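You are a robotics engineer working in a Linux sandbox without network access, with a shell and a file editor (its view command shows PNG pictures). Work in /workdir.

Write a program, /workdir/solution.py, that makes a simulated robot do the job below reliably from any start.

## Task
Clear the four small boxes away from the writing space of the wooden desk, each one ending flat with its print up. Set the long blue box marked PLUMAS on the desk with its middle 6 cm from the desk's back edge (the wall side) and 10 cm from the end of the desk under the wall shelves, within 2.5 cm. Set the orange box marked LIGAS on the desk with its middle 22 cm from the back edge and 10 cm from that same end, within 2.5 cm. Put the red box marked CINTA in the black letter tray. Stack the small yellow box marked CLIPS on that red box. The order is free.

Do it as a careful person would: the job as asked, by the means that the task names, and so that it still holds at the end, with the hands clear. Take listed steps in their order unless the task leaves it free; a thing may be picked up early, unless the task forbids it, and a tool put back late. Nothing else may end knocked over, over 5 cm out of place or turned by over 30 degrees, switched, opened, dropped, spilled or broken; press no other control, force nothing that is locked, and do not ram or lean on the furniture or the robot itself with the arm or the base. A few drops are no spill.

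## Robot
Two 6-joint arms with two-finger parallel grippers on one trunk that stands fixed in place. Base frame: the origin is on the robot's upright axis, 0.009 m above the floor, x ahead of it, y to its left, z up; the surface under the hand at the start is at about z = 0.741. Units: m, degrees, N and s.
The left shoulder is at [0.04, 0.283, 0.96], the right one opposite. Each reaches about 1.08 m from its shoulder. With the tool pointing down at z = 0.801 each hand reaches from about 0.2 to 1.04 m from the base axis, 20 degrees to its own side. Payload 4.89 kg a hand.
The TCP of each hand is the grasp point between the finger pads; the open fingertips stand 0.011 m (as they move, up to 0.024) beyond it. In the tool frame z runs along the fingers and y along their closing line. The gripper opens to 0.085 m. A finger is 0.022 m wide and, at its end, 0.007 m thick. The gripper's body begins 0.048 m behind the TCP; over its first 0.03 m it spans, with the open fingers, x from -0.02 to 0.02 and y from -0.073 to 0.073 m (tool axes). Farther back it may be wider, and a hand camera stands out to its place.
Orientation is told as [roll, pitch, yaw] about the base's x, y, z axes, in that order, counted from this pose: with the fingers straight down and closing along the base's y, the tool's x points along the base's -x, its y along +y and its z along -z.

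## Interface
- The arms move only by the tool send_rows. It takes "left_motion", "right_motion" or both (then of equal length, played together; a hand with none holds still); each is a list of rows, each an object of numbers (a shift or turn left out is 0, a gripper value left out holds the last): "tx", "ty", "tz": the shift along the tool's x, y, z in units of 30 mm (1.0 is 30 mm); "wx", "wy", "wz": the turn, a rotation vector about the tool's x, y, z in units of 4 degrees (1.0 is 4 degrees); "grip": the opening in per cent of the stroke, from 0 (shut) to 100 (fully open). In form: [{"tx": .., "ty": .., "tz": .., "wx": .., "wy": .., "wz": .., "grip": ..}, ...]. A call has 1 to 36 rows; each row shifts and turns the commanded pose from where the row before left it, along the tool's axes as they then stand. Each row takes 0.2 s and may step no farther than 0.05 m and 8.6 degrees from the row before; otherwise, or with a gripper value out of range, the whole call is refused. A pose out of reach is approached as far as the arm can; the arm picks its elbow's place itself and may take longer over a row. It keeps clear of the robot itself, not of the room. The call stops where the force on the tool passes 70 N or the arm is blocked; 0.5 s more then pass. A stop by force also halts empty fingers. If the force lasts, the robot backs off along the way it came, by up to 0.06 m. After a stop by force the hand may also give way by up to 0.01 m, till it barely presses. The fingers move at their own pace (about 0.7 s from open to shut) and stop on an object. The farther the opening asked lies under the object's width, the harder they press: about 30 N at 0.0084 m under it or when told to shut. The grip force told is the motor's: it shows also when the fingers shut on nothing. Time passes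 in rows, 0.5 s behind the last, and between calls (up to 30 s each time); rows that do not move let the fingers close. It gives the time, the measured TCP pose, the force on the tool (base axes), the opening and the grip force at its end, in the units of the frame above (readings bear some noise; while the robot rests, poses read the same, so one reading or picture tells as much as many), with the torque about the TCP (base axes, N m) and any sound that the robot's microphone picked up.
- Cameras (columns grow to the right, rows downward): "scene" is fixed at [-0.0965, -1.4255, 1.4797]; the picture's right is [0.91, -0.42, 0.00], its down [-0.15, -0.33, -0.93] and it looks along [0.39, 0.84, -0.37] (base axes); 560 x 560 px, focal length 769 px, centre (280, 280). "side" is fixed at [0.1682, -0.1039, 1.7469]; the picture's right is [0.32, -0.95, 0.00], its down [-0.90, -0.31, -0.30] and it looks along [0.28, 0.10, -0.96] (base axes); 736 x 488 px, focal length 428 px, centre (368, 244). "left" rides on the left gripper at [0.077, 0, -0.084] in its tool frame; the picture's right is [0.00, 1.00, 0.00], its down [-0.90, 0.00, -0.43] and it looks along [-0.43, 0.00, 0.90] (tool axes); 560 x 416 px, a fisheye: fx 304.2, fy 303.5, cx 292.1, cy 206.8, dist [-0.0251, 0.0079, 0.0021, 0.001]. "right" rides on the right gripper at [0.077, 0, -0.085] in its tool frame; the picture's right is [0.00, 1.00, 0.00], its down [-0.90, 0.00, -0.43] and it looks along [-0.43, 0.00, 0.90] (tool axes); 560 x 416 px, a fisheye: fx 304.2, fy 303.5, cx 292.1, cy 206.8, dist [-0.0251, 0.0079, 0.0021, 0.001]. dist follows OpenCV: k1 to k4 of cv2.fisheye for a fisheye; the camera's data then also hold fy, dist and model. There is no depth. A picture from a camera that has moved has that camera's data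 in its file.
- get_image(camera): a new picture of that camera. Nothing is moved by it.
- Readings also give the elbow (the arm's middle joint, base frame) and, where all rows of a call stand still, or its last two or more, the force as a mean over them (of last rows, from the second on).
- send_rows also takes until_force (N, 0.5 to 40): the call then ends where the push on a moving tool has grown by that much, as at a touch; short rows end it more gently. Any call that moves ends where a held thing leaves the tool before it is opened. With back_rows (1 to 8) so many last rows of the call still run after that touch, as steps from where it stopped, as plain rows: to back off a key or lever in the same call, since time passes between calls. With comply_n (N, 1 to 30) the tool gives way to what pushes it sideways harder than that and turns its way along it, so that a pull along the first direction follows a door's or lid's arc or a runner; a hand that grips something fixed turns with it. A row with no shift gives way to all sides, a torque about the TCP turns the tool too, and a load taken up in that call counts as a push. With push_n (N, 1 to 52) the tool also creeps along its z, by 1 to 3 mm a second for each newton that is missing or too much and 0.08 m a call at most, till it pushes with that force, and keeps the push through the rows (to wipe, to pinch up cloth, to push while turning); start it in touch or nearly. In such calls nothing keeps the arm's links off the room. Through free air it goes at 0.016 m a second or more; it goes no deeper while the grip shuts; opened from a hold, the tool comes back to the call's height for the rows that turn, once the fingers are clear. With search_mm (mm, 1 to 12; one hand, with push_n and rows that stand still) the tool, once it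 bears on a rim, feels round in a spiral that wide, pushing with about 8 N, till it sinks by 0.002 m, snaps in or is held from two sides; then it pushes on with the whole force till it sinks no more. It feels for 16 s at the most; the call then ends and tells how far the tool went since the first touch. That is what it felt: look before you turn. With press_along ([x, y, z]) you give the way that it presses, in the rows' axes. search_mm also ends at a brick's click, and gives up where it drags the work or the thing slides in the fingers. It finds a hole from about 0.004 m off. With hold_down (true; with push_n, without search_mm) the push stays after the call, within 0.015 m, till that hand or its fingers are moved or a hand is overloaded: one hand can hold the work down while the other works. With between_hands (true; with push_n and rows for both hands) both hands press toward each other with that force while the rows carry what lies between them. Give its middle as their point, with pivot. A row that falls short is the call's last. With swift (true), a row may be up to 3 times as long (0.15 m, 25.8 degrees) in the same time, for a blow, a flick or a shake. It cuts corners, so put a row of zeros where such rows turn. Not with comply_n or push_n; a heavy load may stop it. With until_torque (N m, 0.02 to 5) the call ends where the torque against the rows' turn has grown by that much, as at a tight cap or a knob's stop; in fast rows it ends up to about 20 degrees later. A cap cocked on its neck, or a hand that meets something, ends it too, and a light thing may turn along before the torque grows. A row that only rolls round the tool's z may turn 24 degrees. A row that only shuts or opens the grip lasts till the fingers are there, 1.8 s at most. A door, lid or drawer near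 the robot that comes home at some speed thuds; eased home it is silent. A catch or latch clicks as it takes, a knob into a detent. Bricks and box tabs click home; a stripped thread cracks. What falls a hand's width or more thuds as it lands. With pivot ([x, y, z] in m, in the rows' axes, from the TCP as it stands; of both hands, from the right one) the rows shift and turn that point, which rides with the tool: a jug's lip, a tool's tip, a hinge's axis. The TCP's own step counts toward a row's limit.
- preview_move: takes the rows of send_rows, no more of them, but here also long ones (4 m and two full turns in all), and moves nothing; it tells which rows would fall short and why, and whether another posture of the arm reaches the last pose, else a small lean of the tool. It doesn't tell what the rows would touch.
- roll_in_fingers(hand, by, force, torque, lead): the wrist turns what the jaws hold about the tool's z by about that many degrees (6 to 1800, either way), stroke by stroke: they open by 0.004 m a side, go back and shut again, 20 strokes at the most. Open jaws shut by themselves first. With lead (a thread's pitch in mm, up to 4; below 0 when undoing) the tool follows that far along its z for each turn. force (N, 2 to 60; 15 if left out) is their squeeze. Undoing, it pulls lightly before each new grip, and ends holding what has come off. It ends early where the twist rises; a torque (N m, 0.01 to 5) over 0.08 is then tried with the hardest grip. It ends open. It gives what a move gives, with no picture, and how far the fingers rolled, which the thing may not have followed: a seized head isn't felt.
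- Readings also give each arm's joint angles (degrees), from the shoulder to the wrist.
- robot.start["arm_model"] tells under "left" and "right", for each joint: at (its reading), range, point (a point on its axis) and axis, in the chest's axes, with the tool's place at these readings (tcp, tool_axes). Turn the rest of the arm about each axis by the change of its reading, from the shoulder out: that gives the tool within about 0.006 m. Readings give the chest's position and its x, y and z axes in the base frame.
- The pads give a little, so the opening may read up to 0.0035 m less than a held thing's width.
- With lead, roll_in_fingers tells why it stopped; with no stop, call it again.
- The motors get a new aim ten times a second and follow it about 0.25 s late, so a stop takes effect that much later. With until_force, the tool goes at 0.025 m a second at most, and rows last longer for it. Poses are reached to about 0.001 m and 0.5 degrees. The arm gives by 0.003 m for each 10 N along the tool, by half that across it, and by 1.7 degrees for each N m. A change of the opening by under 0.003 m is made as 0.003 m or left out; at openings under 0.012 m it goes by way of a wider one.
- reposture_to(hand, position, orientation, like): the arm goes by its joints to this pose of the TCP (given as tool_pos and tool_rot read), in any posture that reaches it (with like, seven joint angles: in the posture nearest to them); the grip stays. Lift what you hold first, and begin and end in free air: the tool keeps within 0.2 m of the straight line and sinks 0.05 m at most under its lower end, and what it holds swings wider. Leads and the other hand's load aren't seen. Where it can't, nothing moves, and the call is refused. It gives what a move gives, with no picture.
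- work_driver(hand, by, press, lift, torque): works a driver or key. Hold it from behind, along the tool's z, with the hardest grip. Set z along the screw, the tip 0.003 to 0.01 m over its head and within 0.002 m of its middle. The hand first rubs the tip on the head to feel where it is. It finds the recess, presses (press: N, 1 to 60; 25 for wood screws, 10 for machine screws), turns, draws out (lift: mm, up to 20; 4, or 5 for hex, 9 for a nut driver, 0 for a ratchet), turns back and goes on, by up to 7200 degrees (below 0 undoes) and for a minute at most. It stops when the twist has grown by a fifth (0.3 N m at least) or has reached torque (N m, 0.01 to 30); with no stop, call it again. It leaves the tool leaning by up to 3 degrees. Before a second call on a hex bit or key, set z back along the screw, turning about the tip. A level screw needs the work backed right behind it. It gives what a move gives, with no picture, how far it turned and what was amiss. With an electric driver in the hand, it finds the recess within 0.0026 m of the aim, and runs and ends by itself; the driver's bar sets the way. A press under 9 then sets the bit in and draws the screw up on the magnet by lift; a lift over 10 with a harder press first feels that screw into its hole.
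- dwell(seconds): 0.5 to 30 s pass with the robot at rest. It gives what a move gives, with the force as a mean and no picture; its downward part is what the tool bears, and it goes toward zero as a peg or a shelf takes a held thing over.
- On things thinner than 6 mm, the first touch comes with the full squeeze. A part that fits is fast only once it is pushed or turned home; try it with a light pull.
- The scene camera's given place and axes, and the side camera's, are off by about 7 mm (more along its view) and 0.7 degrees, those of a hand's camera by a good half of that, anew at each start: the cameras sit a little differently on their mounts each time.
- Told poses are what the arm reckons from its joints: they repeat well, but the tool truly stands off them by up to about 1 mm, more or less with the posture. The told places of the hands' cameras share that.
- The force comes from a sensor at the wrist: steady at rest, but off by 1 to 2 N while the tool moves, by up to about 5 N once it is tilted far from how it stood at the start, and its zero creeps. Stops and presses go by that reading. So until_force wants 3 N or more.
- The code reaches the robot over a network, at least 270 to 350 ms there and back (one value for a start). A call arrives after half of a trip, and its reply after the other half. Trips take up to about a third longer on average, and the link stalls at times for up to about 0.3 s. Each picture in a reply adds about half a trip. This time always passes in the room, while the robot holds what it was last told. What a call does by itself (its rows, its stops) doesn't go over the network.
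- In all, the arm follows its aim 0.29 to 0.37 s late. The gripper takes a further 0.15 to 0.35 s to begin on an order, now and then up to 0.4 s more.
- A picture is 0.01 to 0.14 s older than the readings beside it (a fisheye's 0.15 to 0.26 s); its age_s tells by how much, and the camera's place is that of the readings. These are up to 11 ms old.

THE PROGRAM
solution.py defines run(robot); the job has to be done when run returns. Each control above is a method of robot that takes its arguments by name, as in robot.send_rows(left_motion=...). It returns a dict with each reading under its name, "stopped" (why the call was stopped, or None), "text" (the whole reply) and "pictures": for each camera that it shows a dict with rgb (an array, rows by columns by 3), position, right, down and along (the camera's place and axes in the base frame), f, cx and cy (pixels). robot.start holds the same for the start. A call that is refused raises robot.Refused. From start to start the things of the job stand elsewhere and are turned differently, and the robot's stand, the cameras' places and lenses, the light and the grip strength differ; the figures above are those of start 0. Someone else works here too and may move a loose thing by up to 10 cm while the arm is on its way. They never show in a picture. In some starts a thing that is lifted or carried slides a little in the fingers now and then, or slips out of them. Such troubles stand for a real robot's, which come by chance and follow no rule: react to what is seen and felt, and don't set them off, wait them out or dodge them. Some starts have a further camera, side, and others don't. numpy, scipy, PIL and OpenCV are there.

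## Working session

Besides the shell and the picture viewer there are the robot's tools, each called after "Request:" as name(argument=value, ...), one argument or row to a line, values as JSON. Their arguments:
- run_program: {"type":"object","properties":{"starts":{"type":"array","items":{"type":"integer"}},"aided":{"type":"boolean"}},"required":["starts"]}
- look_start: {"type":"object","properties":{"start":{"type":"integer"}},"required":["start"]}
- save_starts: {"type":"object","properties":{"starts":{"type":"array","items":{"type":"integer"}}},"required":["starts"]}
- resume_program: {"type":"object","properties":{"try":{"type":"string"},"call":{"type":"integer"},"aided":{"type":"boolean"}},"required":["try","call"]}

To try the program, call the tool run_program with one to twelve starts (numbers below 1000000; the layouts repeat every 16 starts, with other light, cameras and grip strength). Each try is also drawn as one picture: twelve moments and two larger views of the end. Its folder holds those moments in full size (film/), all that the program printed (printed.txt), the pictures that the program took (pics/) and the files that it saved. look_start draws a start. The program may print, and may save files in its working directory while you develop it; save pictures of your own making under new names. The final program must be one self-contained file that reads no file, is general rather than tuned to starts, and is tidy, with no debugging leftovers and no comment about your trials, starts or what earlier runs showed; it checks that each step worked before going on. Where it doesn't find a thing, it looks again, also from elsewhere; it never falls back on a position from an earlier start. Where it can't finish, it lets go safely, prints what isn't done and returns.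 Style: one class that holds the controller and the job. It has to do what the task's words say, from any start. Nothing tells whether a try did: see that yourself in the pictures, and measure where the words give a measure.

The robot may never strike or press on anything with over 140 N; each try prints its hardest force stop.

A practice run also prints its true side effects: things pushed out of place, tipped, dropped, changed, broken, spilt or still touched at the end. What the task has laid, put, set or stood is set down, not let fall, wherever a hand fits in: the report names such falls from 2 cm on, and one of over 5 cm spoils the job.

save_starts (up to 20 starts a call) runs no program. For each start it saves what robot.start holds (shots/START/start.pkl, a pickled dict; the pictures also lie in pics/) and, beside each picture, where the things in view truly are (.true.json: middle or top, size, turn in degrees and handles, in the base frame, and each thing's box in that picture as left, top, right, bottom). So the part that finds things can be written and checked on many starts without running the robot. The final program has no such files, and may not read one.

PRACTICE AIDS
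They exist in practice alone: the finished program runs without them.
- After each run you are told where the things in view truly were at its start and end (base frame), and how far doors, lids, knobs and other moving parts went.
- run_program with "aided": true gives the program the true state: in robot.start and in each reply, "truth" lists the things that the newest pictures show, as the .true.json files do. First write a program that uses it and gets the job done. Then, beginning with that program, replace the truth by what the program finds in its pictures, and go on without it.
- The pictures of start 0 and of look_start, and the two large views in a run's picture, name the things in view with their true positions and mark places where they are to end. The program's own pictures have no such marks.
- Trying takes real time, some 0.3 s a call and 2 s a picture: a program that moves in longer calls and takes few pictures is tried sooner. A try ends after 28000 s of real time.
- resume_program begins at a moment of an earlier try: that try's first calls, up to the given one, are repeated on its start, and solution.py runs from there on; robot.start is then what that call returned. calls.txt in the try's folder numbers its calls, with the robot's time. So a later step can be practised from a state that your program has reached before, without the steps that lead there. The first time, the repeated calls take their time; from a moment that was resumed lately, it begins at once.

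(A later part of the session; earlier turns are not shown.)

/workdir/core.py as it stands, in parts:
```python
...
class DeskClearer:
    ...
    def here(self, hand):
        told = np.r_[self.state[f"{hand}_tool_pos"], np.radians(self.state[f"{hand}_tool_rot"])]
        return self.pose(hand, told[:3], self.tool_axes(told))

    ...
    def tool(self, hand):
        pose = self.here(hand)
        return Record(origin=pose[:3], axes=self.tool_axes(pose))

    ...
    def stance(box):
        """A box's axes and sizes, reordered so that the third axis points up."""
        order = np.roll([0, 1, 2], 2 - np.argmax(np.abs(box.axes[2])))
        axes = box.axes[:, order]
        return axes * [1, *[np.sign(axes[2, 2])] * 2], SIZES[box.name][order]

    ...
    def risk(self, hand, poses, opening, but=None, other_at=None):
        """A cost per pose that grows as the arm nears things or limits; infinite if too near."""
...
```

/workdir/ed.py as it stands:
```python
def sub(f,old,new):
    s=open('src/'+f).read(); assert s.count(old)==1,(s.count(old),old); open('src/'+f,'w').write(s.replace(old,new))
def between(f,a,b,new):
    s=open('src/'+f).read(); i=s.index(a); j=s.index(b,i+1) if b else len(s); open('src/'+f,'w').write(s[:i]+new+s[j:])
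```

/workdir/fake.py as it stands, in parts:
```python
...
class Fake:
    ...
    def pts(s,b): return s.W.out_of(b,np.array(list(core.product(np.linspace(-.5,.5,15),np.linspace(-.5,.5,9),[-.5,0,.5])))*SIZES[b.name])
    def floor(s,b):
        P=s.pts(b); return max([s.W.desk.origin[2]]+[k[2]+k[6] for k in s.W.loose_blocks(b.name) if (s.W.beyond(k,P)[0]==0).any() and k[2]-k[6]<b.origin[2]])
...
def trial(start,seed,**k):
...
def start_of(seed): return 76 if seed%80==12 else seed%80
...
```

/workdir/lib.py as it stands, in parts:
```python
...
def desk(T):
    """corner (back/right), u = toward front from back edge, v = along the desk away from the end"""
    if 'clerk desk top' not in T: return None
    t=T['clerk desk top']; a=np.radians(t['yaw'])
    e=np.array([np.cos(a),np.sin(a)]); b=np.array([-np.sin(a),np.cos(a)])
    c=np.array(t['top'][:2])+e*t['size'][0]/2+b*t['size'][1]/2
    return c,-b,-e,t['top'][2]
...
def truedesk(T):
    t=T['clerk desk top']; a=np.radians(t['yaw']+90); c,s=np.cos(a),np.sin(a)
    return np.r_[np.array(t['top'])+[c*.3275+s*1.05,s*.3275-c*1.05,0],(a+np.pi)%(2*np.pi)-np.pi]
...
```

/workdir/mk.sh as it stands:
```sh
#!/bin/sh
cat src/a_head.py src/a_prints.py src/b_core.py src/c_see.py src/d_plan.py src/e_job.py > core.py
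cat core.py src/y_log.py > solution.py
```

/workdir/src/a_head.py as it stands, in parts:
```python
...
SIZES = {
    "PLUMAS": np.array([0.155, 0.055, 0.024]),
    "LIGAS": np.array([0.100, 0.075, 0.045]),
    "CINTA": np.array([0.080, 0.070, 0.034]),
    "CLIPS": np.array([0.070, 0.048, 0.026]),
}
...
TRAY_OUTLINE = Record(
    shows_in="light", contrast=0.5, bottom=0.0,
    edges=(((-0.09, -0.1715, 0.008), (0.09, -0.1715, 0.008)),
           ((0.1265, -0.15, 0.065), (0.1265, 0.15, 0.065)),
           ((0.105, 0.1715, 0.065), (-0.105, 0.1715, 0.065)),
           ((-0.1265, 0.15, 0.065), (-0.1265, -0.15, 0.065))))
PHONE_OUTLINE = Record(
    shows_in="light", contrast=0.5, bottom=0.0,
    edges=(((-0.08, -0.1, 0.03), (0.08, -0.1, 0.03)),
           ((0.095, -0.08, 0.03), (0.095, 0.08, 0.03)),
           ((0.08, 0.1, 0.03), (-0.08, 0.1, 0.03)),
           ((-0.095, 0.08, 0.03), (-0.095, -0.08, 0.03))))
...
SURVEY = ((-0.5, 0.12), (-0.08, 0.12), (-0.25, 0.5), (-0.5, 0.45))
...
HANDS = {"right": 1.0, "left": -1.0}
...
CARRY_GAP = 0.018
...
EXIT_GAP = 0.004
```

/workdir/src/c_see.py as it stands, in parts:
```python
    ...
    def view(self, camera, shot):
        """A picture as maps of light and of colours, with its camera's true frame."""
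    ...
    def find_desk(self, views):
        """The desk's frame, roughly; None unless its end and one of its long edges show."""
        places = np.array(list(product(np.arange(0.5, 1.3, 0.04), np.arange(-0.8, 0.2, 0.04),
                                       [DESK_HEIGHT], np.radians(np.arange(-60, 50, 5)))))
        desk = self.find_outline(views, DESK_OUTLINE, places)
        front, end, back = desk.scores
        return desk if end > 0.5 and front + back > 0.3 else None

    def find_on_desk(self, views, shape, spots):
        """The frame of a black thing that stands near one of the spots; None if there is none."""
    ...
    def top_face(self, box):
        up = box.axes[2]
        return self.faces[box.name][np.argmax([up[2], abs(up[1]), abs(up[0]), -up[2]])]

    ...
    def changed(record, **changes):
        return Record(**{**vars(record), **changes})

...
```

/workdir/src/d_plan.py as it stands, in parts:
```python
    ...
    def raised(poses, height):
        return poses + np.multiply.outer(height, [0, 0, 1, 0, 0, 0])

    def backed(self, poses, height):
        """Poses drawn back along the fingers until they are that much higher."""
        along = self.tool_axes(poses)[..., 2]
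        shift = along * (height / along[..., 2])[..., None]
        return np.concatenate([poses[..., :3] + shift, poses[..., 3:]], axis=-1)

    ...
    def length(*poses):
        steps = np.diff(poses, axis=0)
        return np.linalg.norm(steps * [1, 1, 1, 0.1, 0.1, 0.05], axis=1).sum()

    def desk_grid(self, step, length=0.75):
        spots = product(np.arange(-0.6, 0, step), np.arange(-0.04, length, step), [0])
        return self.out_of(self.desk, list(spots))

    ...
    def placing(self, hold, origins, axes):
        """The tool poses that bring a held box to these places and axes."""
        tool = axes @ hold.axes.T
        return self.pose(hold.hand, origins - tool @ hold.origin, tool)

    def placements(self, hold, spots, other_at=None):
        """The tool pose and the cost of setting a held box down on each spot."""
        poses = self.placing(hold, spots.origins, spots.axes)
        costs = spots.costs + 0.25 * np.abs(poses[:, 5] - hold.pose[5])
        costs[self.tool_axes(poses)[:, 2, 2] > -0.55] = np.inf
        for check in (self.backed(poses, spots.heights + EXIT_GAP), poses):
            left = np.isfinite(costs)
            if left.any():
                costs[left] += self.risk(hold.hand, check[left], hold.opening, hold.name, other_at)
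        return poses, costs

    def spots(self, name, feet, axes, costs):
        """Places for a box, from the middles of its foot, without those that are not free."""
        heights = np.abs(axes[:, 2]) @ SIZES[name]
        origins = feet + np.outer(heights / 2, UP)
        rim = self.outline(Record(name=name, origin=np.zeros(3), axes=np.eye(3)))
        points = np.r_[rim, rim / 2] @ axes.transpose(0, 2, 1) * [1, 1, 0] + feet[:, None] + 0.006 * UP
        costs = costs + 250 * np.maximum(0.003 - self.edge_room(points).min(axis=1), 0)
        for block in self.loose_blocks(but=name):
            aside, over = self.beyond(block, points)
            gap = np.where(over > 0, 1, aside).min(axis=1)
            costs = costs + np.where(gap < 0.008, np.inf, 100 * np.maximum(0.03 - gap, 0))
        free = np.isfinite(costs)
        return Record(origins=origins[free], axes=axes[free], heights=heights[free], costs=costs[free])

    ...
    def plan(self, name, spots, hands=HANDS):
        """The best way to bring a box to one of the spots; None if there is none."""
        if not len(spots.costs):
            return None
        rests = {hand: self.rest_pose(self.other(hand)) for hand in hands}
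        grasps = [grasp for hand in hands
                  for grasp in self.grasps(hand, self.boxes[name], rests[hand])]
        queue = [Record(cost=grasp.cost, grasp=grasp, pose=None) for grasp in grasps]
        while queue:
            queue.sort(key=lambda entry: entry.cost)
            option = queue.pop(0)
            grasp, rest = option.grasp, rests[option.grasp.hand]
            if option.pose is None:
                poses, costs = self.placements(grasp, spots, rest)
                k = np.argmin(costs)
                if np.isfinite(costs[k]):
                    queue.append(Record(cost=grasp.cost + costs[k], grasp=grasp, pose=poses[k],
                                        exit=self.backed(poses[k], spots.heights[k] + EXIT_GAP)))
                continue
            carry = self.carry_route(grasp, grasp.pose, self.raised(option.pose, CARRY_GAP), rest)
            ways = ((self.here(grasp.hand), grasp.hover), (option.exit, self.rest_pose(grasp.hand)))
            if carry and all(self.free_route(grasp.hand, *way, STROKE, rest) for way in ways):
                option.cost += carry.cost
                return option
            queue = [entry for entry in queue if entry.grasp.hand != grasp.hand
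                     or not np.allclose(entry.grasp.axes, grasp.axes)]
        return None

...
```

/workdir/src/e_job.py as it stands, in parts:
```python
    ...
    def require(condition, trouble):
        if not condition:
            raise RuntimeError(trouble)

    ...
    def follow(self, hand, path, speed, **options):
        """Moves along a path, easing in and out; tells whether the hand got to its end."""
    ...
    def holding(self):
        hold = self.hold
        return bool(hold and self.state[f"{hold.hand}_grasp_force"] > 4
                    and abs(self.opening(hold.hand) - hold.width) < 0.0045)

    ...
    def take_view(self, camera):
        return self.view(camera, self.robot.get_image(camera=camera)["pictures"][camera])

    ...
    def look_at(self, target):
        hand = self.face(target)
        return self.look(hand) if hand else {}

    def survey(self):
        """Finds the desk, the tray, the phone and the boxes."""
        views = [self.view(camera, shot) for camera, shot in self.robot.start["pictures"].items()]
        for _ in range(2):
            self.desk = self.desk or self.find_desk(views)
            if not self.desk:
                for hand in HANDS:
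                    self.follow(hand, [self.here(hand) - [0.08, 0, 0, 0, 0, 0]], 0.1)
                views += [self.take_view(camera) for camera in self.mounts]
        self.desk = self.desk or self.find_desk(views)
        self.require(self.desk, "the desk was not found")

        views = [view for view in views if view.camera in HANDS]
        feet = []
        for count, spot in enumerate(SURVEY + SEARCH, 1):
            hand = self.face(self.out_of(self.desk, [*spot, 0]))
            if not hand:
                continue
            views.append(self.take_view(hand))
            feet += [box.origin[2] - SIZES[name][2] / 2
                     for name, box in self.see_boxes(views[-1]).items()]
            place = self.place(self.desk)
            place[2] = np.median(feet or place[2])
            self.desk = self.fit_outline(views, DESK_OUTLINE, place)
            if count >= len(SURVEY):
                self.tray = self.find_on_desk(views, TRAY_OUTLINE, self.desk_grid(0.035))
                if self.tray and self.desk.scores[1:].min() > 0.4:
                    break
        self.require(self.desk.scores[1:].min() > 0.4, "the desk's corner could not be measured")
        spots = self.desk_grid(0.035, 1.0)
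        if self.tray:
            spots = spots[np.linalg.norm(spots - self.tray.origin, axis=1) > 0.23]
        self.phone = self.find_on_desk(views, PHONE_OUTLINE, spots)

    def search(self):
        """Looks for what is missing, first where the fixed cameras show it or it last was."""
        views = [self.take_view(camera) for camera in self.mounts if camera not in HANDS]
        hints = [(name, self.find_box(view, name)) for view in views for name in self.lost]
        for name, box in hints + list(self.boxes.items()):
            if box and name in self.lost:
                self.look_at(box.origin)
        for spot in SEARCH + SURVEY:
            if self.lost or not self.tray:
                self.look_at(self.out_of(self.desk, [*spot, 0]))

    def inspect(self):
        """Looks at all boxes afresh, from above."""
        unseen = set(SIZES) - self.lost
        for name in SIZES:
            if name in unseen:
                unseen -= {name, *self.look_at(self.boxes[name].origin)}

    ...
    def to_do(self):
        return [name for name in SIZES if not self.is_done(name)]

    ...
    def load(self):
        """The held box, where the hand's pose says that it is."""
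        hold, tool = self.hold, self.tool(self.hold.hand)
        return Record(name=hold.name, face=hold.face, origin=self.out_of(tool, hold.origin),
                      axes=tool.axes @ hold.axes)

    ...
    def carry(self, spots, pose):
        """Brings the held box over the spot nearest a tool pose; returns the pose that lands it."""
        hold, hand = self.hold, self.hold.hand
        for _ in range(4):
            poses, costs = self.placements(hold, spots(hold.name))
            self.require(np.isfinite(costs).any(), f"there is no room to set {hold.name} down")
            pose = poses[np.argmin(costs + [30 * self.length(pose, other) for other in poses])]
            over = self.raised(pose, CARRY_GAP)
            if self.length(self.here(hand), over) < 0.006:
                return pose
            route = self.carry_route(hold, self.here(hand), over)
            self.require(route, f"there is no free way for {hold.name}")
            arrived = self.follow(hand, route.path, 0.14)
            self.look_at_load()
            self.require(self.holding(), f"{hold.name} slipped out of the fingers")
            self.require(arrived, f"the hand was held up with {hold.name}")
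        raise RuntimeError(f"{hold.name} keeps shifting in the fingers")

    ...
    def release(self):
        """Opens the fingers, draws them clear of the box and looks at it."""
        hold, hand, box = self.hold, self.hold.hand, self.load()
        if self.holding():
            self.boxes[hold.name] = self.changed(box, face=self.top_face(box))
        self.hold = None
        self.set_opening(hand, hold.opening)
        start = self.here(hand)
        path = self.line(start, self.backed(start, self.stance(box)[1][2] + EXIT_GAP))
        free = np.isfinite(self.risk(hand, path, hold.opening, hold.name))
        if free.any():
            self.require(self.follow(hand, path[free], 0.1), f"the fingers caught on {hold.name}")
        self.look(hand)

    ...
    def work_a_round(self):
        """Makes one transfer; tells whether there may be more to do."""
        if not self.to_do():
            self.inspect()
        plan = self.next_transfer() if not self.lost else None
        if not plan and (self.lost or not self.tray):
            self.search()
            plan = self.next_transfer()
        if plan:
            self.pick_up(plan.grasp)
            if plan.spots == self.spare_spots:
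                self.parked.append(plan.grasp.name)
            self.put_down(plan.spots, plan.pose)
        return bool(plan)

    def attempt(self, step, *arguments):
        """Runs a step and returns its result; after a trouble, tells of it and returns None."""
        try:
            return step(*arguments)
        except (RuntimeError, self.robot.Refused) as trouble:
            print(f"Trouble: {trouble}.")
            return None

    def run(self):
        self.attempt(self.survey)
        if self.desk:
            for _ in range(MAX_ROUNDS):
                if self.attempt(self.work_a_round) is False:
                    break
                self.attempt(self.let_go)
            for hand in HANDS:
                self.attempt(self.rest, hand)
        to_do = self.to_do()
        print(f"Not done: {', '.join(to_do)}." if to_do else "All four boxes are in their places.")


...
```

```bash
cd /workdir && cat fake.py && cat ed.py && cat sc.py && cat ev.py
```

```text
"""Kinematic stand-in for the robot, for offline tests of the logic."""
import os; os.environ['OMP_NUM_THREADS']=os.environ['OPENBLAS_NUM_THREADS']='1'
from lib import *
import core,sys,time,io,contextlib,traceback
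from core import Record,SIZES,UP,HANDS
from scipy.spatial.transform import Rotation as Ro
cv2.setNumThreads(1)
LID=pickle.load(open('lids_mean.pkl','rb')); AFF=pickle.load(open('lids_aff.pkl','rb'))
for n,G in LID.items():
    a=AFF[n]; M=a[:4].reshape(2,2); c=(np.array(G.shape[1::-1])-1)/2
    LID[n]=cv2.GaussianBlur(cv2.warpAffine(G,np.c_[M,c+a[4:]-M@c],G.shape[1::-1],borderMode=cv2.BORDER_REPLICATE),(0,0),1)
class Fake:
    class Refused(Exception): pass
    def __init__(s,start,seed,move=.35,slip=.2,slide=.25,traymove=0.,late=0.,tumble=0.):
        s.tumble=tumble
        d,T=load(start); s.rng=np.random.default_rng(seed); W=s.W=core.DeskClearer(Record(start=d)); s.ev=[]
        W.desk=W.frame(truedesk(T)); z=W.desk.origin[2]; fr=lambda t:W.frame(np.r_[t['centre'][:2],z,np.radians(t['yaw'])])
        W.tray=fr(T['letter tray']); W.phone=fr(T['desk phone']) if 'desk phone' in T else None
        for n in SIZES: t=T[NAMES[n]]; W.boxes[n]=Record(name=n,origin=np.r_[t['centre'][:2],z+SIZES[n][2]/2],axes=W.turn(np.radians(t['yaw'])))
        s.tool={h:W.tool(h) for h in HANDS}; s.w={h:.0851 for h in HANDS}; s.ask=dict(s.w); s.held=None; s.cams=d['pictures']; s.rays={}; s.calls=0; s.clock=0
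        s.mount={h:((s.cams[h]['position']-s.tool[h].origin)@s.tool[h].axes,s.tool[h].axes.T@np.c_[s.cams[h]['right'],s.cams[h]['down'],s.cams[h]['along']]) for h in HANDS}
        s.pending={n:s.rng.uniform(.04,.12) for n in SIZES if s.rng.random()<move}; s.slip,s.slide=slip,slide
        s.traymove=s.rng.uniform(30,130) if s.rng.random()<traymove else 1e9; s.late=s.rng.uniform(60,130) if s.rng.random()<late else 1e9
        s.start=dict(d,pictures={c:s.render(c) for c in s.cams if c!='side' or seed%2})
    def render(s,c):
        p=dict(s.cams[c]); W=s.W; h,w=p['rgb'].shape[:2]
        if c in HANDS:
            t=s.tool[c]; p['position']=t.origin+t.axes@s.mount[c][0]; p['right'],p['down'],p['along']=(t.axes@s.mount[c][1]).T
        if c not in s.rays:
            u,v=np.meshgrid(np.arange(w)+.5,np.arange(h)+.5); x=(u-p['cx'])/p['f']; y=(v-p['cy'])/p.get('fy',p['f'])
            if c in HANDS:
                td=np.hypot(x,y); th=td.copy()
                for _ in range(8): th=td/np.polyval([*p['dist'][::-1],1],th**2)
                x,y=x/td*np.tan(th),y/td*np.tan(th)
            s.rays[c]=np.float32([x.ravel(),y.ravel(),0*x.ravel()+1])
        A=np.c_[p['right'],p['down'],p['along']]; im=np.full((h*w,3),200,np.float32); Z=np.full(h*w,9.,np.float32)
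        B=[(W.block(W.desk,(-.655,0,-.028),(0,2.1,0)),(200,160,110))]+[(b,(70,70,72)) for b in W.tray_blocks()]
        if W.phone: B.append((W.block(W.phone,(-.095,-.1,0),(.095,.1,.05)),(65,65,65)))
        B=[(b[:3],W.turn(b[3]),b[4:],col) for b,col in B]+[(b.origin,b.axes,SIZES[n]/2,n) for n,b in W.boxes.items()]
        for o,R,half,col in B:
            O=np.float32((p['position']-o)@R)[:,None]; D=np.float32(R.T@A)@s.rays[c]; inv=1/(D+1e-9); m=-O*inv; k=np.abs(inv)*np.float32(half)[:,None]
            t0=(m-k).max(0); hit=(t0<(m+k).min(0))&(t0>0)&(t0<Z); Z[hit]=t0[hit]
            if isinstance(col,str):
                P=(O+D[:,hit]*t0[hit]).T/half; L=LID[col]; S=SIZES[col]; ax=np.abs(P).argmax(1); bot=(ax==2)&(P[:,2]<0)
                x=np.choose(ax,[P[:,1]*np.sign(P[:,0]),-P[:,0]*np.sign(P[:,1]),P[:,0]])/2; y=np.where(ax==2,P[:,1],P[:,2])/2
                k=np.array([S[1]**2/S[2]/S[0],S[1]/S[2],1])[ax]; x=np.where(np.abs(y)<.23,x*k,np.minimum((x+.44)*k-.44,np.maximum(x,.18))).clip(-.48,.48); x[bot]=.4; y[bot]=.4
                col=L[((.5-y)*L.shape[0]).astype(int).clip(0,L.shape[0]-1),((.5+x)*L.shape[1]).astype(int)]*(.8+.2*np.abs(R[2]))[ax,None]
            im[hit]=col
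        im=cv2.GaussianBlur(im.reshape(h,w,3),(0,0),.7)+s.rng.integers(-2,3,(h,w,1))
        p['rgb']=im.clip(0,255).astype(np.uint8); return p
    def get_image(s,camera): s.calls+=1; s.clock+=1; return dict(pictures={camera:s.render(camera)})
    def preview_move(s,**k): return dict(text='every row is in reach')
    def pts(s,b): return s.W.out_of(b,np.array(list(core.product(np.linspace(-.5,.5,15),np.linspace(-.5,.5,9),[-.5,0,.5])))*SIZES[b.name])
    def floor(s,b):
        P=s.pts(b); return max([s.W.desk.origin[2]]+[k[2]+k[6] for k in s.W.loose_blocks(b.name) if (s.W.beyond(k,P)[0]==0).any() and k[2]-k[6]<b.origin[2]])
    def drop(s,b,why):
        W=s.W; A,_=W.stance(b); b.axes=W.turn(W.heading(A))@A.T@b.axes; o=b.origin.copy(); low=s.pts(b)[:,2].min()
        if why=='slip' and b.name[0]=='C' and s.rng.random()<s.tumble: b.axes=W.turn(s.rng.normal(0,.2))@b.axes@Ro.create_group('O')[s.rng.integers(24)].as_matrix(); why+=str(np.round(b.axes[2]).astype(int)).replace(' ','')
        for r in np.arange(0,.12,.001):
            a=s.rng.uniform(0,7); b.origin=o+r*np.array([np.cos(a),np.sin(a),0]); f=s.floor(b)
            if abs(f-max([W.desk.origin[2]]+[k[2]+k[6] for k in W.loose_blocks(b.name) if W.beyond(k,b.origin)[0]==0 and min(k[4:6])>.02]))<1e-4: break
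        fall=low-f; b.origin[2]-=s.pts(b)[:,2].min()-f
        if fall>.004 or r>0: s.ev.append(f'{why} {b.name} {fall*1000:.0f}')
    def shove(s,n):
        W=s.W; b=W.boxes[n]; o=b.origin.copy()
        for _ in range(50):
            a=s.rng.uniform(0,7); b.origin=o+s.rng.uniform(.04,.1)*np.array([np.cos(a),np.sin(a),0]); P=s.pts(b)+.006*UP
            if W.edge_room(b.origin)>.03 and all(np.where(W.beyond(k,P)[1]>0,1,W.beyond(k,P)[0]).min()>.012 for k in W.loose_blocks(n)) and abs(s.floor(b)-s.pts(b)[:,2].min())<.001: s.ev.append('moved '+n); return
        b.origin=o
    def contact(s,h):
        W=s.W; t=s.tool[h]; F=W.out_of(t,W.fingers(s.w[h]).reshape(-1,3)); n=s.held.name if s.held and s.held.hand==h else None
        if F[:,2].min()<W.desk.origin[2]: return 'finger-desk'
        for i,k in enumerate(W.loose_blocks(n)):
            if (np.hypot(*W.beyond(k-[0,0,0,0,.0012,.0012,0],F))==0).any(): return f'finger-{i}'
        if n:
            b=W.boxes[n]; P=s.pts(b)
            if P[:,2].min()<W.desk.origin[2]-.0005 or any((np.hypot(*W.beyond(k,P+.0005*UP))==0).any() for k in W.loose_blocks(n)): return 'box '+n
    def send_rows(s,until_force=None,**k):
        (key,rows),=k.items(); h=key[:-7]; t=s.tool[h]; W=s.W; stopped=None; s.calls+=1; s.clock+=1; hits=set()
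        if not 1<=len(rows)<=36: raise s.Refused('rows')
        get=lambda r,ks:np.array([r.get(x,0) for x in ks.split()])
        for r in rows:
            if np.linalg.norm(get(r,'tx ty tz'))*.03>.05 or np.linalg.norm(get(r,'wx wy wz'))*4>8.6: s.ev.append('REFUSED'); raise s.Refused('step')
        for r in rows:
            s.clock+=.2
            if 'grip' in r:
                s.ask[h]=w=r['grip']*.00085
                if s.held and s.held.hand==h and w>s.held.width: n=s.held.name; s.held=None; s.drop(W.boxes[n],'LETFALL')
                for n,b in W.boxes.items():
                    o=W.into(t,b.origin); R=t.axes.T@b.axes; wd=np.abs(R[1])@SIZES[n]; q=np.abs(W.into(b,t.origin+t.axes[:,2]*(W.fingertip(wd)-.005)))
                    if not s.held and (q<SIZES[n]/2).all() and w<wd<s.w[h]+.002:
                        o[1]=0; s.held=Record(name=n,hand=h,origin=o,axes=R,width=SIZES[n][np.argmax(np.abs(R[1]))],slip=s.clock+s.rng.uniform(1.5,6) if s.rng.random()<s.slip else 1e9,slide=s.clock+s.rng.uniform(1.5,6) if s.rng.random()<s.slide else 1e9)
                s.w[h]=s.held.width-.001 if s.held and s.held.hand==h else w
            dp=t.axes@get(r,'tx ty tz')*.03; m=int(np.linalg.norm(dp)/(.001 if until_force else .006))+1; dR=Ro.from_rotvec(np.radians(4*get(r,'wx wy wz'))/m).as_matrix()
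            for _ in range(m):
                t.origin=t.origin+dp/m; t.axes=t.axes@dR
                for n in list(s.pending):
                    if np.linalg.norm(t.origin-W.boxes[n].origin-UP*SIZES[n][2]/2)<s.pending[n]: del s.pending[n]; s.shove(n)
                if s.clock>s.late:
                    n=s.rng.choice(list(SIZES))
                    if all(np.linalg.norm(x.origin-W.boxes[n].origin)>.13 for x in s.tool.values()) and (n!='CINTA' or np.linalg.norm(W.boxes['CLIPS'].origin-W.boxes[n].origin)>.06): s.late=1e9; s.ev.append('late'); s.shove(n)
                if s.clock>s.traymove and all(W.beyond(W.tray_blocks()[0],x.origin)[0]>.16 for x in s.tool.values()):
                    s.traymove=1e9; o=W.tray.origin.copy(); inside=[b for b in W.boxes.values() if W.beyond(W.tray_blocks()[0],b.origin)[0]==0]
                    for _ in range(60):
                        a=s.rng.uniform(0,7); W.tray.origin=o+s.rng.uniform(.03,.1)*np.array([np.cos(a),np.sin(a),0]); k=W.tray_blocks()[0]; C=W.out_of(W.tray,core.TRAY_SIZE*np.array(list(core.product(*[np.linspace(-.5,.5,9)]*2,[0]))))
                        if not inside and all(W.beyond(k,s.pts(b))[0].min()>.015 for b in W.boxes.values()) and W.into(W.desk,C)[:,1].min()>.19 and W.edge_room(C).min()>-.03 and not(W.phone and np.linalg.norm(C-W.phone.origin,axis=1).min()<.13): s.ev.append('moved tray'); break
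                    else: W.tray.origin=o
                H=s.held
                if H and H.hand==h:
                    b=W.boxes[H.name]; b.origin=W.out_of(t,H.origin); b.axes=t.axes@H.axes; gap=s.pts(b)[:,2].min()-s.floor(b)
                    if s.clock>H.slide and gap>.01: H.slide=1e9; d=min(gap,s.rng.uniform(.004,.012)); H.origin=H.origin-d*UP@t.axes; s.ev.append(f'slide {H.name}')
                    if s.clock>H.slip and gap>.01 and not until_force and np.hypot(*dp[:2])>.02:
                        s.held=None; b.origin=b.origin-dp/np.linalg.norm(dp)*[.06,.06,0]; s.drop(b,'slip'); s.w[h]=s.ask[h]; stopped='the held thing left the tool'; s.grace=s.calls+3; break
                c=s.contact(h)
                if c and until_force and dp[2]<0: stopped='the force on the tool changed'; t.origin=t.origin-dp/m; break
                if c and s.calls>getattr(s,'grace',0): hits.add(c)
            if stopped: break
        if hits: s.ev.append(f'HIT{s.calls}{hits}')
        out=dict(stopped=stopped,text='')
        for h,t in s.tool.items(): out.update({h+'_tool_pos':t.origin.round(4).tolist(),h+'_tool_rot':Ro.from_matrix(t.axes@core.TOOL_DOWN).as_euler('xyz',degrees=True).round(1).tolist(),h+'_gripper_width':s.w[h],h+'_grasp_force':18. if s.held and s.held.hand==h else 0.})
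        return out
def trial(start,seed,**k):
    R=Fake(start,seed,**k); J=core.DeskClearer(R); J.mount=lambda v:Record(error=np.zeros(3),quality=.6); f=io.StringIO(); t=time.time()
    with contextlib.redirect_stdout(f):
        try: J.run()
        except Exception: print('CRASH',traceback.format_exc()[-600:])
    R.W.lost=set(); R.W.set_down=set(SIZES); left=R.W.to_do()
    pickle.dump({k:v for k,v in vars(J).items() if k not in('robot','mount')},open(f'/tmp/fake_{seed}.pkl','wb'))
    print(start,seed,'FAILED '+str(left) if left else 'ok',R.calls,f'{time.time()-t:.0f}s',', '.join(R.ev),'|',f.getvalue().replace('Trouble: ','').replace('All four boxes are in their places.','').replace('\n',' ')[:900],flush=True)
    return R,J
def start_of(seed): return 76 if seed%80==12 else seed%80
if __name__=='__main__':
    for seed in eval(sys.argv[1]): trial(start_of(seed),seed,**eval('dict(%s)'%''.join(sys.argv[2:])))
def sub(f,old,new):
    s=open('src/'+f).read(); assert s.count(old)==1,(s.count(old),old); open('src/'+f,'w').write(s.replace(old,new))
def between(f,a,b,new):
    s=open('src/'+f).read(); i=s.index(a); j=s.index(b,i+1) if b else len(s); open('src/'+f,'w').write(s[:i]+new+s[j:])
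# scores aided runs from their logs
from ev import *
import re
def score(run):
    log=getlog(run); T={}; T0={}
    for n,kw,r,b in log:
        for t in r.get('truth',[]): T[t['name']]=t; T0.setdefault(t['name'],t)
    b=log[-1][3]; s=run+':'
    if 'clerk desk top' in T:
        D=truedesk(T); c,sn=np.cos(D[3]),np.sin(D[3]); R=np.array([[c,-sn],[sn,c]])
        for n,g in (('PLUMAS',(-.06,.1)),('LIGAS',(-.22,.1))):
            t=T[NAMES[n]]; s+=f" {n[:3]}{(1000*((t['centre'][:2]-D[:2])@R-g)).round().astype(int)}a{(t['yaw']-np.degrees(D[3])+270)%360-180:.0f}"
    s+=f" stack{(1000*np.subtract(T[NAMES['CLIPS']]['centre'],T[NAMES['CINTA']]['centre'])).round().astype(int)}"
    for n in ('letter tray','notepad','desk phone'):
        if n in T and np.linalg.norm(np.subtract(T[n]['centre'],T0[n]['centre']))>0.0015: s+=f" MOVED {n} {np.subtract(T[n]['centre'],T0[n]['centre'])}"
    print(' '.join(s.split()),errs(dict(b,boxes={}),T))
for r in sorted(glob.glob(f'runs/{sys.argv[1]}_*'),key=lambda r:int(re.findall(r'\d+',r)[-1])): score(r[5:])
import sys,pickle,numpy as np
from lib import *
np.set_printoptions(precision=3,suppress=True,linewidth=220)
def pl(f): return np.r_[f.origin,np.arctan2(f.axes[1,0],f.axes[0,0])]
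def getlog(run): return pickle.load(open(f'runs/{run}/log.pkl','rb'))
def errs(b,T):
    s=''
    if b['desk'] and 'clerk desk top' in T: s+=f" desk{perr(pl(b['desk']),truedesk(T)).round(1)}"
    if b['tray'] and 'letter tray' in T: t=T['letter tray']; s+=f" tray{perr(pl(b['tray']),np.r_[t['centre'],np.radians(t['yaw'])])[[0,1,3]].round(0)}"
    if 'desk phone' in T: t=T['desk phone']; s+=f" phone{perr(pl(b['phone']),np.r_[t['centre'],np.radians(t['yaw'])])[[0,1,3]].round(0) if b['phone'] else None}"
    for n,x in b['boxes'].items():
        t=T.get(NAMES[n])
        if t: s+=f" {n[:3]}{perr(pl(x),np.r_[t['centre'],np.radians(t['yaw'])]).round(0)}t{np.degrees(np.arccos(min(1,x.axes[2,2]))):.0f}"+('LOST' if n in b['lost'] else '')
    return ' '.join(s.replace('.]',']').replace('. ',' ').replace('-0 ','0 ').split())
def job(log,i):
    """the job as it was after call i"""
    import core,copy
    J=core.DeskClearer(core.Record(start=log[0][2])); vars(J).update(copy.deepcopy(log[i+1][3]))
    for n,x in J.boxes.items():
        if not hasattr(x,'face'): x.face=J.faces[n][0]
    J.state=[r for n,kw,r,b in log[:i+1] if n in('start','send_rows')][-1]; return J
def show(run,lo=0,hi=999,full=False):
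    log=getlog(run); last={}; T={}
    for i,(n,kw,r,b) in enumerate(log[:-1]):
        T.update({t['name']:t for t in r.get('truth',[])}); ch=''
        for k,v in {**NAMES,'pad':'notepad'}.items():
            if v in T:
                cur=np.r_[T[v]['centre'],T[v]['yaw'],T[v]['tilt']]
                if k in last and np.abs((cur-last[k])*[1,1,1,.001,.001]).max()>0.0025: ch+=f' {k}:'+' '.join(map(str,cur.round(3)))
                last[k]=cur
        if not lo<=i<=hi: continue
        if n=='send_rows':
            h='left' if 'left_motion' in kw else 'right'
            if full or ch or r['stopped']: print(i,h[0],len(kw[h+'_motion']),np.array(r[h+'_tool_pos']),np.round(r[h+'_tool_rot']).astype(int),'w',r[h+'_gripper_width'],r[h+'_grasp_force'],'F',r[h+'_wrist_force'],(r['stopped'] or '')[7:50],ch,[l for l in r['text'].split('\n') if 'sound' in l or 'heard' in l] or '')
        elif n=='get_image' and (ch or full): print(i,kw['camera'],ch,errs(log[i+1][3],T) if full>1 else '')
        elif n=='preview_move' and 'short' in r['text']: print(i,r['text'][:300])
if __name__=='__main__':
    show(sys.argv[1],*map(int,sys.argv[2:]))
```

```bash
cd /workdir && cat > t30.py <<'E'
import fake,sys,core,numpy as np
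from fake import *
np.set_printoptions(precision=3,suppress=True,linewidth=200)
_s=Fake.send_rows
def sr(s,**k):
    n=len(s.ev); import traceback
    h=[x for x in k if 'motion' in x][0][:-7]; a=s.tool[h].origin.copy()
    r=_s(s,**k)
    if s.ev[n:]: print(s.calls,s.ev[n:],[f.name for f in traceback.extract_stack()][-7:-2],a,s.tool[h].origin,r[h+'_tool_rot'],s.w[h],{m:(b.origin,b.axes[2].round()) for m,b in s.W.boxes.items() if m=='CLIPS'},file=sys.stderr)
    return r
Fake.send_rows=sr
for seed in eval(sys.argv[1]): trial(start_of(seed),seed,**eval('dict(%s)'%''.join(sys.argv[2:])))
E
(python t30.py "[0]" "slip=.45,tumble=1,move=.1" > /tmp/a.txt 2>&1 &  python t30.py "[9]" "slip=.45,tumble=1,move=.1" > /tmp/b.txt 2>&1; wait); cat /tmp/a.txt /tmp/b.txt | cut -c1-400
```

```text
14 ['moved CINTA'] ['attempt', 'work_a_round', 'pick_up', 'follow', '<genexpr>'] [ 0.444 -0.087  0.84 ] [ 0.443 -0.086  0.803] [0.0, 0.0, 64.0] 0.07999999999999999 {'CLIPS': (array([0.372, 0.029, 0.754]), array([-0.,  0.,  1.]))}
41 ['slip[-100] CLIPS 18'] ['work_a_round', 'put_down', 'carry', 'follow', '<genexpr>'] [0.372 0.029 0.766] [0.483 0.044 0.784] [0.0, 0.0, 111.3] 0.042 {'CLIPS': (array([0.423, 0.036, 0.776]), array([-1.,  0.,  0.]))}
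47 ["HIT47{'finger-3'}"] ['look_at', 'face', 'travel', 'follow', '<genexpr>'] [0.483 0.044 0.814] [0.455 0.044 1.082] [0.0, 0.0, 0.0] 0.057999999999999996 {'CLIPS': (array([0.423, 0.036, 0.776]), array([-1.,  0.,  0.]))}
/workdir/core.py:758: RuntimeWarning: divide by zero encountered in divide
  shift = along * (height / along[..., 2])[..., None]
/workdir/core.py:758: RuntimeWarning: invalid value encountered in multiply
  shift = along * (height / along[..., 2])[..., None]
/workdir/core.py:905: UserWarning: Gimbal lock detected. Setting third angle to zero since it is not possible to uniquely determine all angles.
  poses = self.placing(hold, spots.origins, spots.axes)
87 ["HIT87{'finger-3'}"] ['work_a_round', 'put_down', 'carry', 'follow', '<genexpr>'] [0.417 0.048 0.797] [0.683 0.224 0.829] [0.0, -7.5, 9.3] 0.047 {'CLIPS': (array([0.69 , 0.225, 0.806]), array([-1., -0.,  1.]))}
0 0 ok 98 47s moved CINTA, slip[-100] CLIPS 18, HIT47{'finger-3'}, HIT87{'finger-3'} | CINTA has moved. CLIPS slipped out of the fingers.  
33 ['slip[-100] CLIPS 18'] ['work_a_round', 'put_down', 'carry', 'follow', '<genexpr>'] [0.496 0.175 0.766] [0.552 0.31  0.784] [0.0, 0.0, 95.0] 0.042 {'CLIPS': (array([0.493, 0.323, 0.776]), array([-1., -0., -0.]))}
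40 ["HIT40{'finger-3'}"] ['look_at', 'face', 'travel', 'follow', '<genexpr>'] [0.552 0.31  0.814] [0.465 0.293 1.088] [0.0, 0.0, -0.0] 0.057999999999999996 {'CLIPS': (array([0.493, 0.323, 0.776]), array([-1., -0., -0.]))}
/workdir/core.py:758: RuntimeWarning: divide by zero encountered in divide
  shift = along * (height / along[..., 2])[..., None]
/workdir/core.py:758: RuntimeWarning: invalid value encountered in multiply
  shift = along * (height / along[..., 2])[..., None]
/workdir/core.py:905: UserWarning: Gimbal lock detected. Setting third angle to zero since it is not possible to uniquely determine all angles.
  poses = self.placing(hold, spots.origins, spots.axes)
9 9 ok 90 40s slip[-100] CLIPS 18, HIT40{'finger-3'} | CLIPS slipped out of the fingers.  
```

```bash
cd /workdir && python - <<'E'
from fake import *
b=pickle.load(open('/tmp/fake_0.pkl','rb'))
d,T=load(0)
print(b['phone'],T['desk phone'],T['letter tray'],b['tray'])
E
```

```text
None {'name': 'desk phone', 'centre': [0.694, 0.536, 0.784], 'size': [0.19, 0.2, 0.086], 'yaw': -104.0, 'tilt': 0, 'foot_top_z': [0.741, 0.827], 'box': [448, 106, 589, 316]} {'name': 'letter tray', 'centre': [0.745, 0.079, 0.773], 'size': [0.255, 0.345, 0.065], 'yaw': -170.0, 'tilt': 0, 'foot_top_z': [0.741, 0.806], 'box': [39, 116, 350, 352]} namespace(origin=array([0.74600746, 0.07876368, 0.73965139]), axes=array([[-0.98499703,  0.17257127,  0.        ],
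       [-0.17257127, -0.98499703, -0.        ],
       [-0.        ,  0.        ,  1.        ]]), scores=array([3.20020429, 4.32951412, 2.75128315, 1.52911671]))
```

View /workdir/start0/pics/000_side.png

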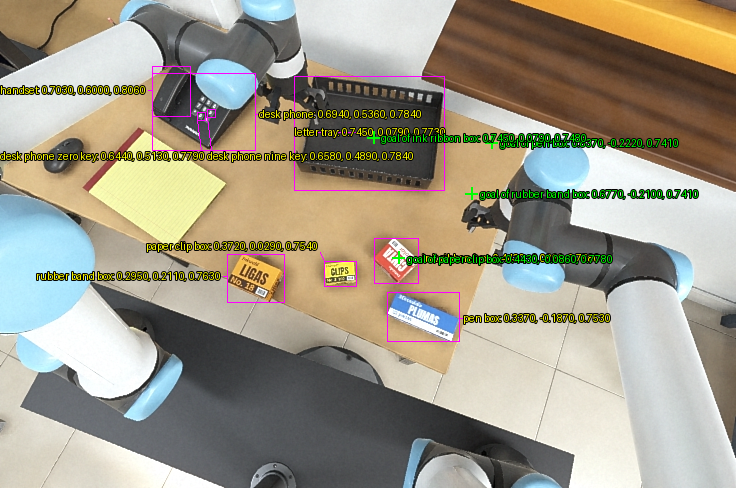

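```bash
cd /workdir && python sc.py 010 | sed 's/ PLU.*stack/ stack/' ; python sc.py 011| sed 's/ PLU.*stack/ stack/'; python - <<'E'
from fake import *
np.set_printoptions(precision=2,suppress=True,linewidth=200)
for s in range(32):
    d,T=load(s); D=truedesk(T); c,sn=np.cos(D[3]),np.sin(D[3]); R=np.array([[c,-sn],[sn,c]])
    f=lambda n:(np.r_[(T[n]['centre'][:2]-D[:2])@R],round((T[n]['yaw']-np.degrees(D[3]))%360)) if n in T else None
    if s<16: print(s,'phone',f('desk phone'),'tray',f('letter tray'),'pad',f('notepad'))
E
```

```text
010_start4: stack[ 2 0 30] desk[-2.1 0.6 -2.2 -0.3] tray[ 1 2 -1] phone[ 6 7 -180]
010_start6: stack[-1 1 30] desk[-0.1 5.7 0 0.2] tray[-1 0 0] phone[0 2 1]
010_start7: stack[ 0 -1 30] desk[-6.8 0.5 -0.1 0 ] tray[-3 -2 -0] phone[ 16 -13 5]
010_start8: stack[-1 0 30] desk[4.9 3.7 0.2 0.1] tray[4 3 1] phone[4 4 0]
010_start9: stack[ 0 1 30] desk[ 1.2 5.1 -0.8 0.4] tray[-1 0 0] phone[-2 6 -0]
010_start76: stack[-2 -1 30] desk[ 8 -0.1 -1.1 0.2] tray[ 6 -5 -0] phone[12 9 90]
011_start0: stack[ 0 -1 30] desk[-4.5 3.3 -1.7 -0.1] tray[ 6 0 0] phone[ 4 6 -0]
011_start1: stack[-1 1 30] desk[-5.8 0.1 -0.2 0 ] tray[ 3 -3 0] phone[0 2 -1]
011_start2: stack[ 0 1 30] desk[-3 2.5 -0.6 -0.1] tray[ 4 1 -0] phone[ 2 5 179]
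011_start3: stack[-1 0 30] desk[-4.5 -0.7 0 -0.1] tray[ 3 0 0] phone[ 2 0 179]
011_start5: stack[-1 0 30] desk[ 4.9 2.7 -0.2 0 ] tray[ 4 -1 0] phone[6 1 0]
011_start10: stack[ 0 -1 30] desk[7.5 2.3 0.4 0.5] tray[0 0 2] phone[ 3 1 -179]
011_start11: stack[ 1 1 30] desk[1.9 2.6 0.3 0.3] tray[ 2 -2 -0] phone[ 2 -1 180]
011_start12: stack[-1 0 30] desk[ 4 -1.1 -1.4 0.2] tray[ 1 -1 0] phone[ 4 7 90]
011_start13: stack[-1 -1 30] desk[ 7.2 5.5 -0.7 0.5] tray[3 1 1] phone[ -5 8 -91]
011_start14: stack[-1 -1 30] desk[-1.1 4.1 -0.5 0 ] tray[ 0 -1 -0] phone[ 1 3 180]
011_start15: stack[-1 -2 30] desk[-8.5 3.3 -0.1 -0.3] tray[ 3 1 -0] phone[ 3 4 -1]
011_start22: stack[ 1 0 30] desk[ 1.9 3.7 -2 0.2] tray[0 0 0] phone[2 3 0]
0 phone (array([-0.26,  0.84]), 260) tray (array([-0.17,  0.39]), 194) pad None
1 phone (array([-0.26,  0.72]), 260) tray (array([-0.18,  0.37]), 175) pad (array([-0.52,  0.72]), 350)
2 phone None tray (array([-0.16,  0.36]), 268) pad None
3 phone (array([-0.26,  0.69]), 260) tray (array([-0.26,  0.34]), 270) pad (array([-0.52,  0.69]), 350)
4 phone (array([-0.3 ,  0.75]), 260) tray (array([-0.35,  0.43]), 93) pad None
5 phone None tray (array([-0.17,  0.49]), 275) pad None
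6 phone (array([-0.3 ,  0.75]), 260) tray (array([-0.31,  0.41]), 262) pad (array([-0.56,  0.75]), 350)
7 phone (array([-0.26,  0.72]), 260) tray (array([-0.26,  0.37]), 270) pad (array([-0.52,  0.72]), 350)
8 phone None tray (array([-0.15,  0.41]), 208) pad None
9 phone (array([-0.25,  0.84]), 260) tray (array([-0.16,  0.5 ]), 156) pad (array([-0.51,  0.84]), 350)
10 phone (array([-0.25,  0.8 ]), 260) tray (array([-0.19,  0.45]), 271) pad (array([-0.51,  0.8 ]), 350)
11 phone None tray (array([-0.29,  0.36]), 86) pad (array([-0.51,  0.71]), 350)Traceback (most recent call last):
  File "<stdin>", line 4, in <module>
  File "/workdir/lib.py", line 72, in truedesk
    t=T['clerk desk top']; a=np.radians(t['yaw']+90); c,s=np.cos(a),np.sin(a)
      ~^^^^^^^^^^^^^^^^^^
KeyError: 'clerk desk top'
```

```bash
cd /workdir && python - <<'E'
from ed import *
between('d_plan.py','    def placements(','    def spots(','''    def placement(self, hold, spots, other_at=None, near=None):
        """The best way to set a held box down on one of the spots; None if there is none."""
        steep = spots.axes[:, 2] @ hold.axes[2] < -0.55
        if not steep.any():
            return None
        poses = self.placing(hold, spots.origins[steep], spots.axes[steep])
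        exits = self.backed(poses, spots.heights[steep] + EXIT_GAP)
        costs = hold.cost + spots.costs[steep] + 0.25 * np.abs(poses[:, 5] - hold.pose[5])
        if near is not None:
            costs += [30 * self.length(near, pose) for pose in poses]
        for check in (exits, poses):
            left = np.isfinite(costs)
            costs[left] += self.risk(hold.hand, check[left], hold.opening, hold.name, other_at)
            if np.isinf(costs).all():
                return None
        best = np.argmin(costs)
        return Record(cost=costs[best], grasp=hold, pose=poses[best], exit=exits[best])

''')
sub('d_plan.py','''                poses, costs = self.placements(grasp, spots, rest)
                k = np.argmin(costs)
                if np.isfinite(costs[k]):
                    queue.append(Record(cost=grasp.cost + costs[k], grasp=grasp, pose=poses[k],
                                        exit=self.backed(poses[k], spots.heights[k] + EXIT_GAP)))
                continue
''','''                queue += filter(None, [self.placement(grasp, spots, rest)])
                continue
''')
sub('e_job.py','''            poses, costs = self.placements(hold, spots(hold.name))
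            self.require(np.isfinite(costs).any(), f"there is no room to set {hold.name} down")
            pose = poses[np.argmin(costs + [30 * self.length(pose, other) for other in poses])]
            over = self.raised(pose, CARRY_GAP)
''','''            landing = self.placement(hold, spots(hold.name), near=pose)
            self.require(landing, f"there is no room to set {hold.name} down")
            pose, over = landing.pose, self.raised(landing.pose, CARRY_GAP)
''')
sub('e_job.py','''        """Opens the fingers, draws them clear of the box and looks at it."""
        hold, hand, box = self.hold, self.hold.hand, self.load()
        if self.holding():
            self.boxes[hold.name] = self.changed(box, face=self.top_face(box))
''','''        """Opens the fingers, draws them clear of the box, even if it fell, and looks at it."""
        hold, hand, box = self.hold, self.hold.hand, self.load()
        height = SIZES[hold.name].max()
        if self.holding():
            self.boxes[hold.name] = self.changed(box, face=self.top_face(box))
            height = self.stance(box)[1][2]
''')
sub('e_job.py','self.backed(start, self.stance(box)[1][2] + EXIT_GAP))','self.backed(start, height + EXIT_GAP))')
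between('e_job.py','            if count >= len(SURVEY):','    def search(','''            if count >= len(SURVEY):
                self.tray = self.find_on_desk(views, TRAY_OUTLINE, self.desk_grid(0.035))
            if self.tray:
                spots = self.desk_grid(0.035, 1.0)
                apart = np.linalg.norm(spots - self.tray.origin, axis=1) > 0.23
                self.phone = self.find_on_desk(views, PHONE_OUTLINE, spots[apart])
            if self.phone and self.desk.scores[1:].min() > 0.4:
                break
        self.require(self.desk.scores[1:].min() > 0.4, "the desk's corner could not be measured")

''')
E
./mk.sh
# record the highest carry per box in the fake
python - <<'E'
s=open('/workdir/fake.py').read()
if 'self_high' not in s:
    s=s.replace("gap=s.pts(b)[:,2].min()-s.floor(b)\n","gap=s.pts(b)[:,2].min()-s.floor(b); s.self_high[H.name[:3]]=max(s.self_high.get(H.name[:3],0),int(1000*(s.pts(b)[:,2].min()-W.desk.origin[2])))\n")
    s=s.replace("s.tumble=tumble\n","s.tumble=tumble; s.self_high={}\n")
    s=s.replace("f'{time.time()-t:.0f}s',","f'{time.time()-t:.0f}s',' '.join(k+str(v) for k,v in R.self_high.items() if v>(65 if k=='CLI' else 36)),'NOPHONE'*(not J.phone and bool(R.W.phone)),")
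    open('/workdir/fake.py','w').write(s)
E
(timeout 560 python fake.py "range(0,16,2)" "move=0,slip=0,slide=0,traymove=1,late=1" > /tmp/a.txt 2>&1 & timeout 560 python fake.py "range(1,16,2)" "move=0,slip=0,slide=0,traymove=1,late=1" > /tmp/b.txt 2>&1; wait); cat /tmp/a.txt /tmp/b.txt | cut -c1-500
```

```text
0 0 ok 81 35s CIN89 CLI88  late, moved LIGAS | LIGAS has moved.  
2 2 ok 88 43s PLU57 CIN89  late, moved CINTA, HIT32{'box PLUMAS'}, moved tray, HIT49{'finger-6'} | CINTA has moved.  
4 4 ok 72 23s CIN89 CLI89  late, moved LIGAS |  
6 6 FAILED ['CLIPS'] 75 26s CIN88 CLI68  late, moved CINTA, LETFALL CLIPS -1 |  
8 8 ok 98 46s CIN88 CLI88  moved tray, HIT31{'box CINTA'}, late, moved CINTA, HIT45{'box CLIPS'}, LETFALL CLIPS 33 |  
10 10 ok 153 55s CIN88  moved tray, late, moved PLUMAS | the fingers touched something at LIGAS. the fingers touched something at LIGAS. the fingers touched something at LIGAS. the fingers touched something at LIGAS. the fingers touched something at LIGAS. the fingers touched something at LIGAS.  
76 12 ok 86 45s CIN88 LIG47 PLU68  moved tray, late, moved LIGAS, HIT45{'box CLIPS', 'finger-6'}, HIT61{'finger-6', 'box LIGAS'} | LIGAS has moved.  
14 14 ok 75 30s CIN88 CLI88  late, moved LIGAS | LIGAS has moved.  
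1 1 ok 96 50s CIN88 CLI89  late, moved CINTA, LETFALL CLIPS 33 |  
3 3 ok 74 29s CIN88 CLI88  late, moved LIGAS | LIGAS has moved.  
5 5 ok 87 46s CIN89 CLI69  late, moved CLIPS, moved tray, HIT31{'box CINTA', 'finger-6'} | CLIPS has moved.  
7 7 ok 95 35s CIN89  late, moved CLIPS |  
9 9 ok 101 38s CIN88 CLI89  late, moved CLIPS |  
11 11 FAILED ['PLUMAS'] 69 40s CIN88 CLI88  late, moved PLUMAS | Not done: PLUMAS. 
13 13 ok 80 36s CIN88  late, moved PLUMAS |  
15 15 ok 83 40s CIN89  moved tray, late, moved LIGAS, HIT41{'box CINTA', 'finger-7', 'finger-6'}, LETFALL CINTA 18, HIT57{'finger-6', 'box LIGAS'} | LIGAS has moved.  
```

```bash
cd /workdir && python - <<'E'
from ed import *
between('e_job.py','    def survey(','        for count, spot in enumerate','''    def locate_desk(self):
        """Finds the desk roughly, if need be from farther back; returns the hands' views."""
        views = [self.view(camera, shot) for camera, shot in self.robot.start["pictures"].items()]
        self.desk = self.find_desk(views)
        for _ in range(2):
            if not self.desk:
                for hand in HANDS:
                    self.follow(hand, [self.here(hand) - [0.08, 0, 0, 0, 0, 0]], 0.1)
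                views += [self.take_view(camera) for camera in self.mounts]
                self.desk = self.find_desk(views)
        self.require(self.desk, "the desk was not found")
        return [view for view in views if view.camera in HANDS]

    def survey(self, views):
        """Finds the tray, the phone and the boxes; returns the desk's frame, measured from near."""
        feet = []
''')
sub('e_job.py','''"the desk's corner could not be measured")
''','''"the desk's corner could not be measured")
        return self.desk
''')
sub('e_job.py','''        """Makes one transfer; tells whether there may be more to do."""
        if not self.to_do():
            self.inspect()
''','''        """Looks over the desk and makes one transfer; tells whether there may be more to do."""
        if self.tray:
            self.look_at(self.tray.origin)
        if not self.to_do():
            self.inspect()
''')
sub('e_job.py','''        self.attempt(self.survey)
        if self.desk:
''','''        views = self.attempt(self.locate_desk)
        if views and any(self.attempt(self.survey, views) for _ in range(3)):
''')
E
./mk.sh
(timeout 560 python fake.py "range(0,16,2)" "move=0,slip=0,slide=0,traymove=1,late=1" > /tmp/a.txt 2>&1 & timeout 560 python fake.py "range(1,16,2)" "move=0,slip=0,slide=0,traymove=1,late=1" > /tmp/b.txt 2>&1; wait); cat /tmp/a.txt /tmp/b.txt | cut -c1-500
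```

```text
0 0 ok 97 40s CIN89 CLI88  late, moved PLUMAS | PLUMAS has moved.  
2 2 ok 96 43s PLU57 CIN89  late, moved CINTA, HIT34{'box PLUMAS', 'finger-1'}, moved tray, HIT51{'box CINTA'} |  
4 4 ok 85 27s CIN88 CLI88  late, moved LIGAS |  
6 6 ok 89 32s CIN88 CLI68  late, moved CLIPS | CLIPS has moved.  
8 8 ok 99 51s CIN88 CLI88  moved tray, HIT36{'finger-5'}, HIT37{'finger-5'}, late, moved CLIPS | CLIPS has moved.  
10 10 ok 113 48s CIN89  moved tray, late, moved PLUMAS |  
76 12 ok 95 46s CIN89 CLI89 LIG47 PLU68  moved tray, late, moved PLUMAS, HIT33{'finger-6', 'box CINTA'} |  
14 14 ok 91 32s CIN88 CLI89  late, moved LIGAS | LIGAS has moved.  
1 1 ok 111 48s CIN89 CLI89  late, moved LIGAS, HIT43{'box CLIPS'} | LIGAS has moved.  
3 3 ok 87 34s CIN89 CLI89  late, moved LIGAS, HIT54{'finger-1', 'box CLIPS'} | LIGAS has moved.  
5 5 ok 100 47s CIN88 CLI69  late, moved CLIPS, moved tray, HIT33{'box CINTA'}, HIT53{'box CLIPS'} | CLIPS has moved.  
7 7 ok 105 42s CIN88  late, moved CLIPS |  
9 9 ok 109 45s CIN89 CLI88  late, moved CLIPS |  
11 11 ok 119 49s CIN89 CLI89  late, moved LIGAS | LIGAS has moved.  
13 13 ok 93 40s CIN88  late, moved LIGAS |  
15 15 ok 93 42s CIN89 CLI89  moved tray, late, moved CINTA | CINTA has moved.  
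```

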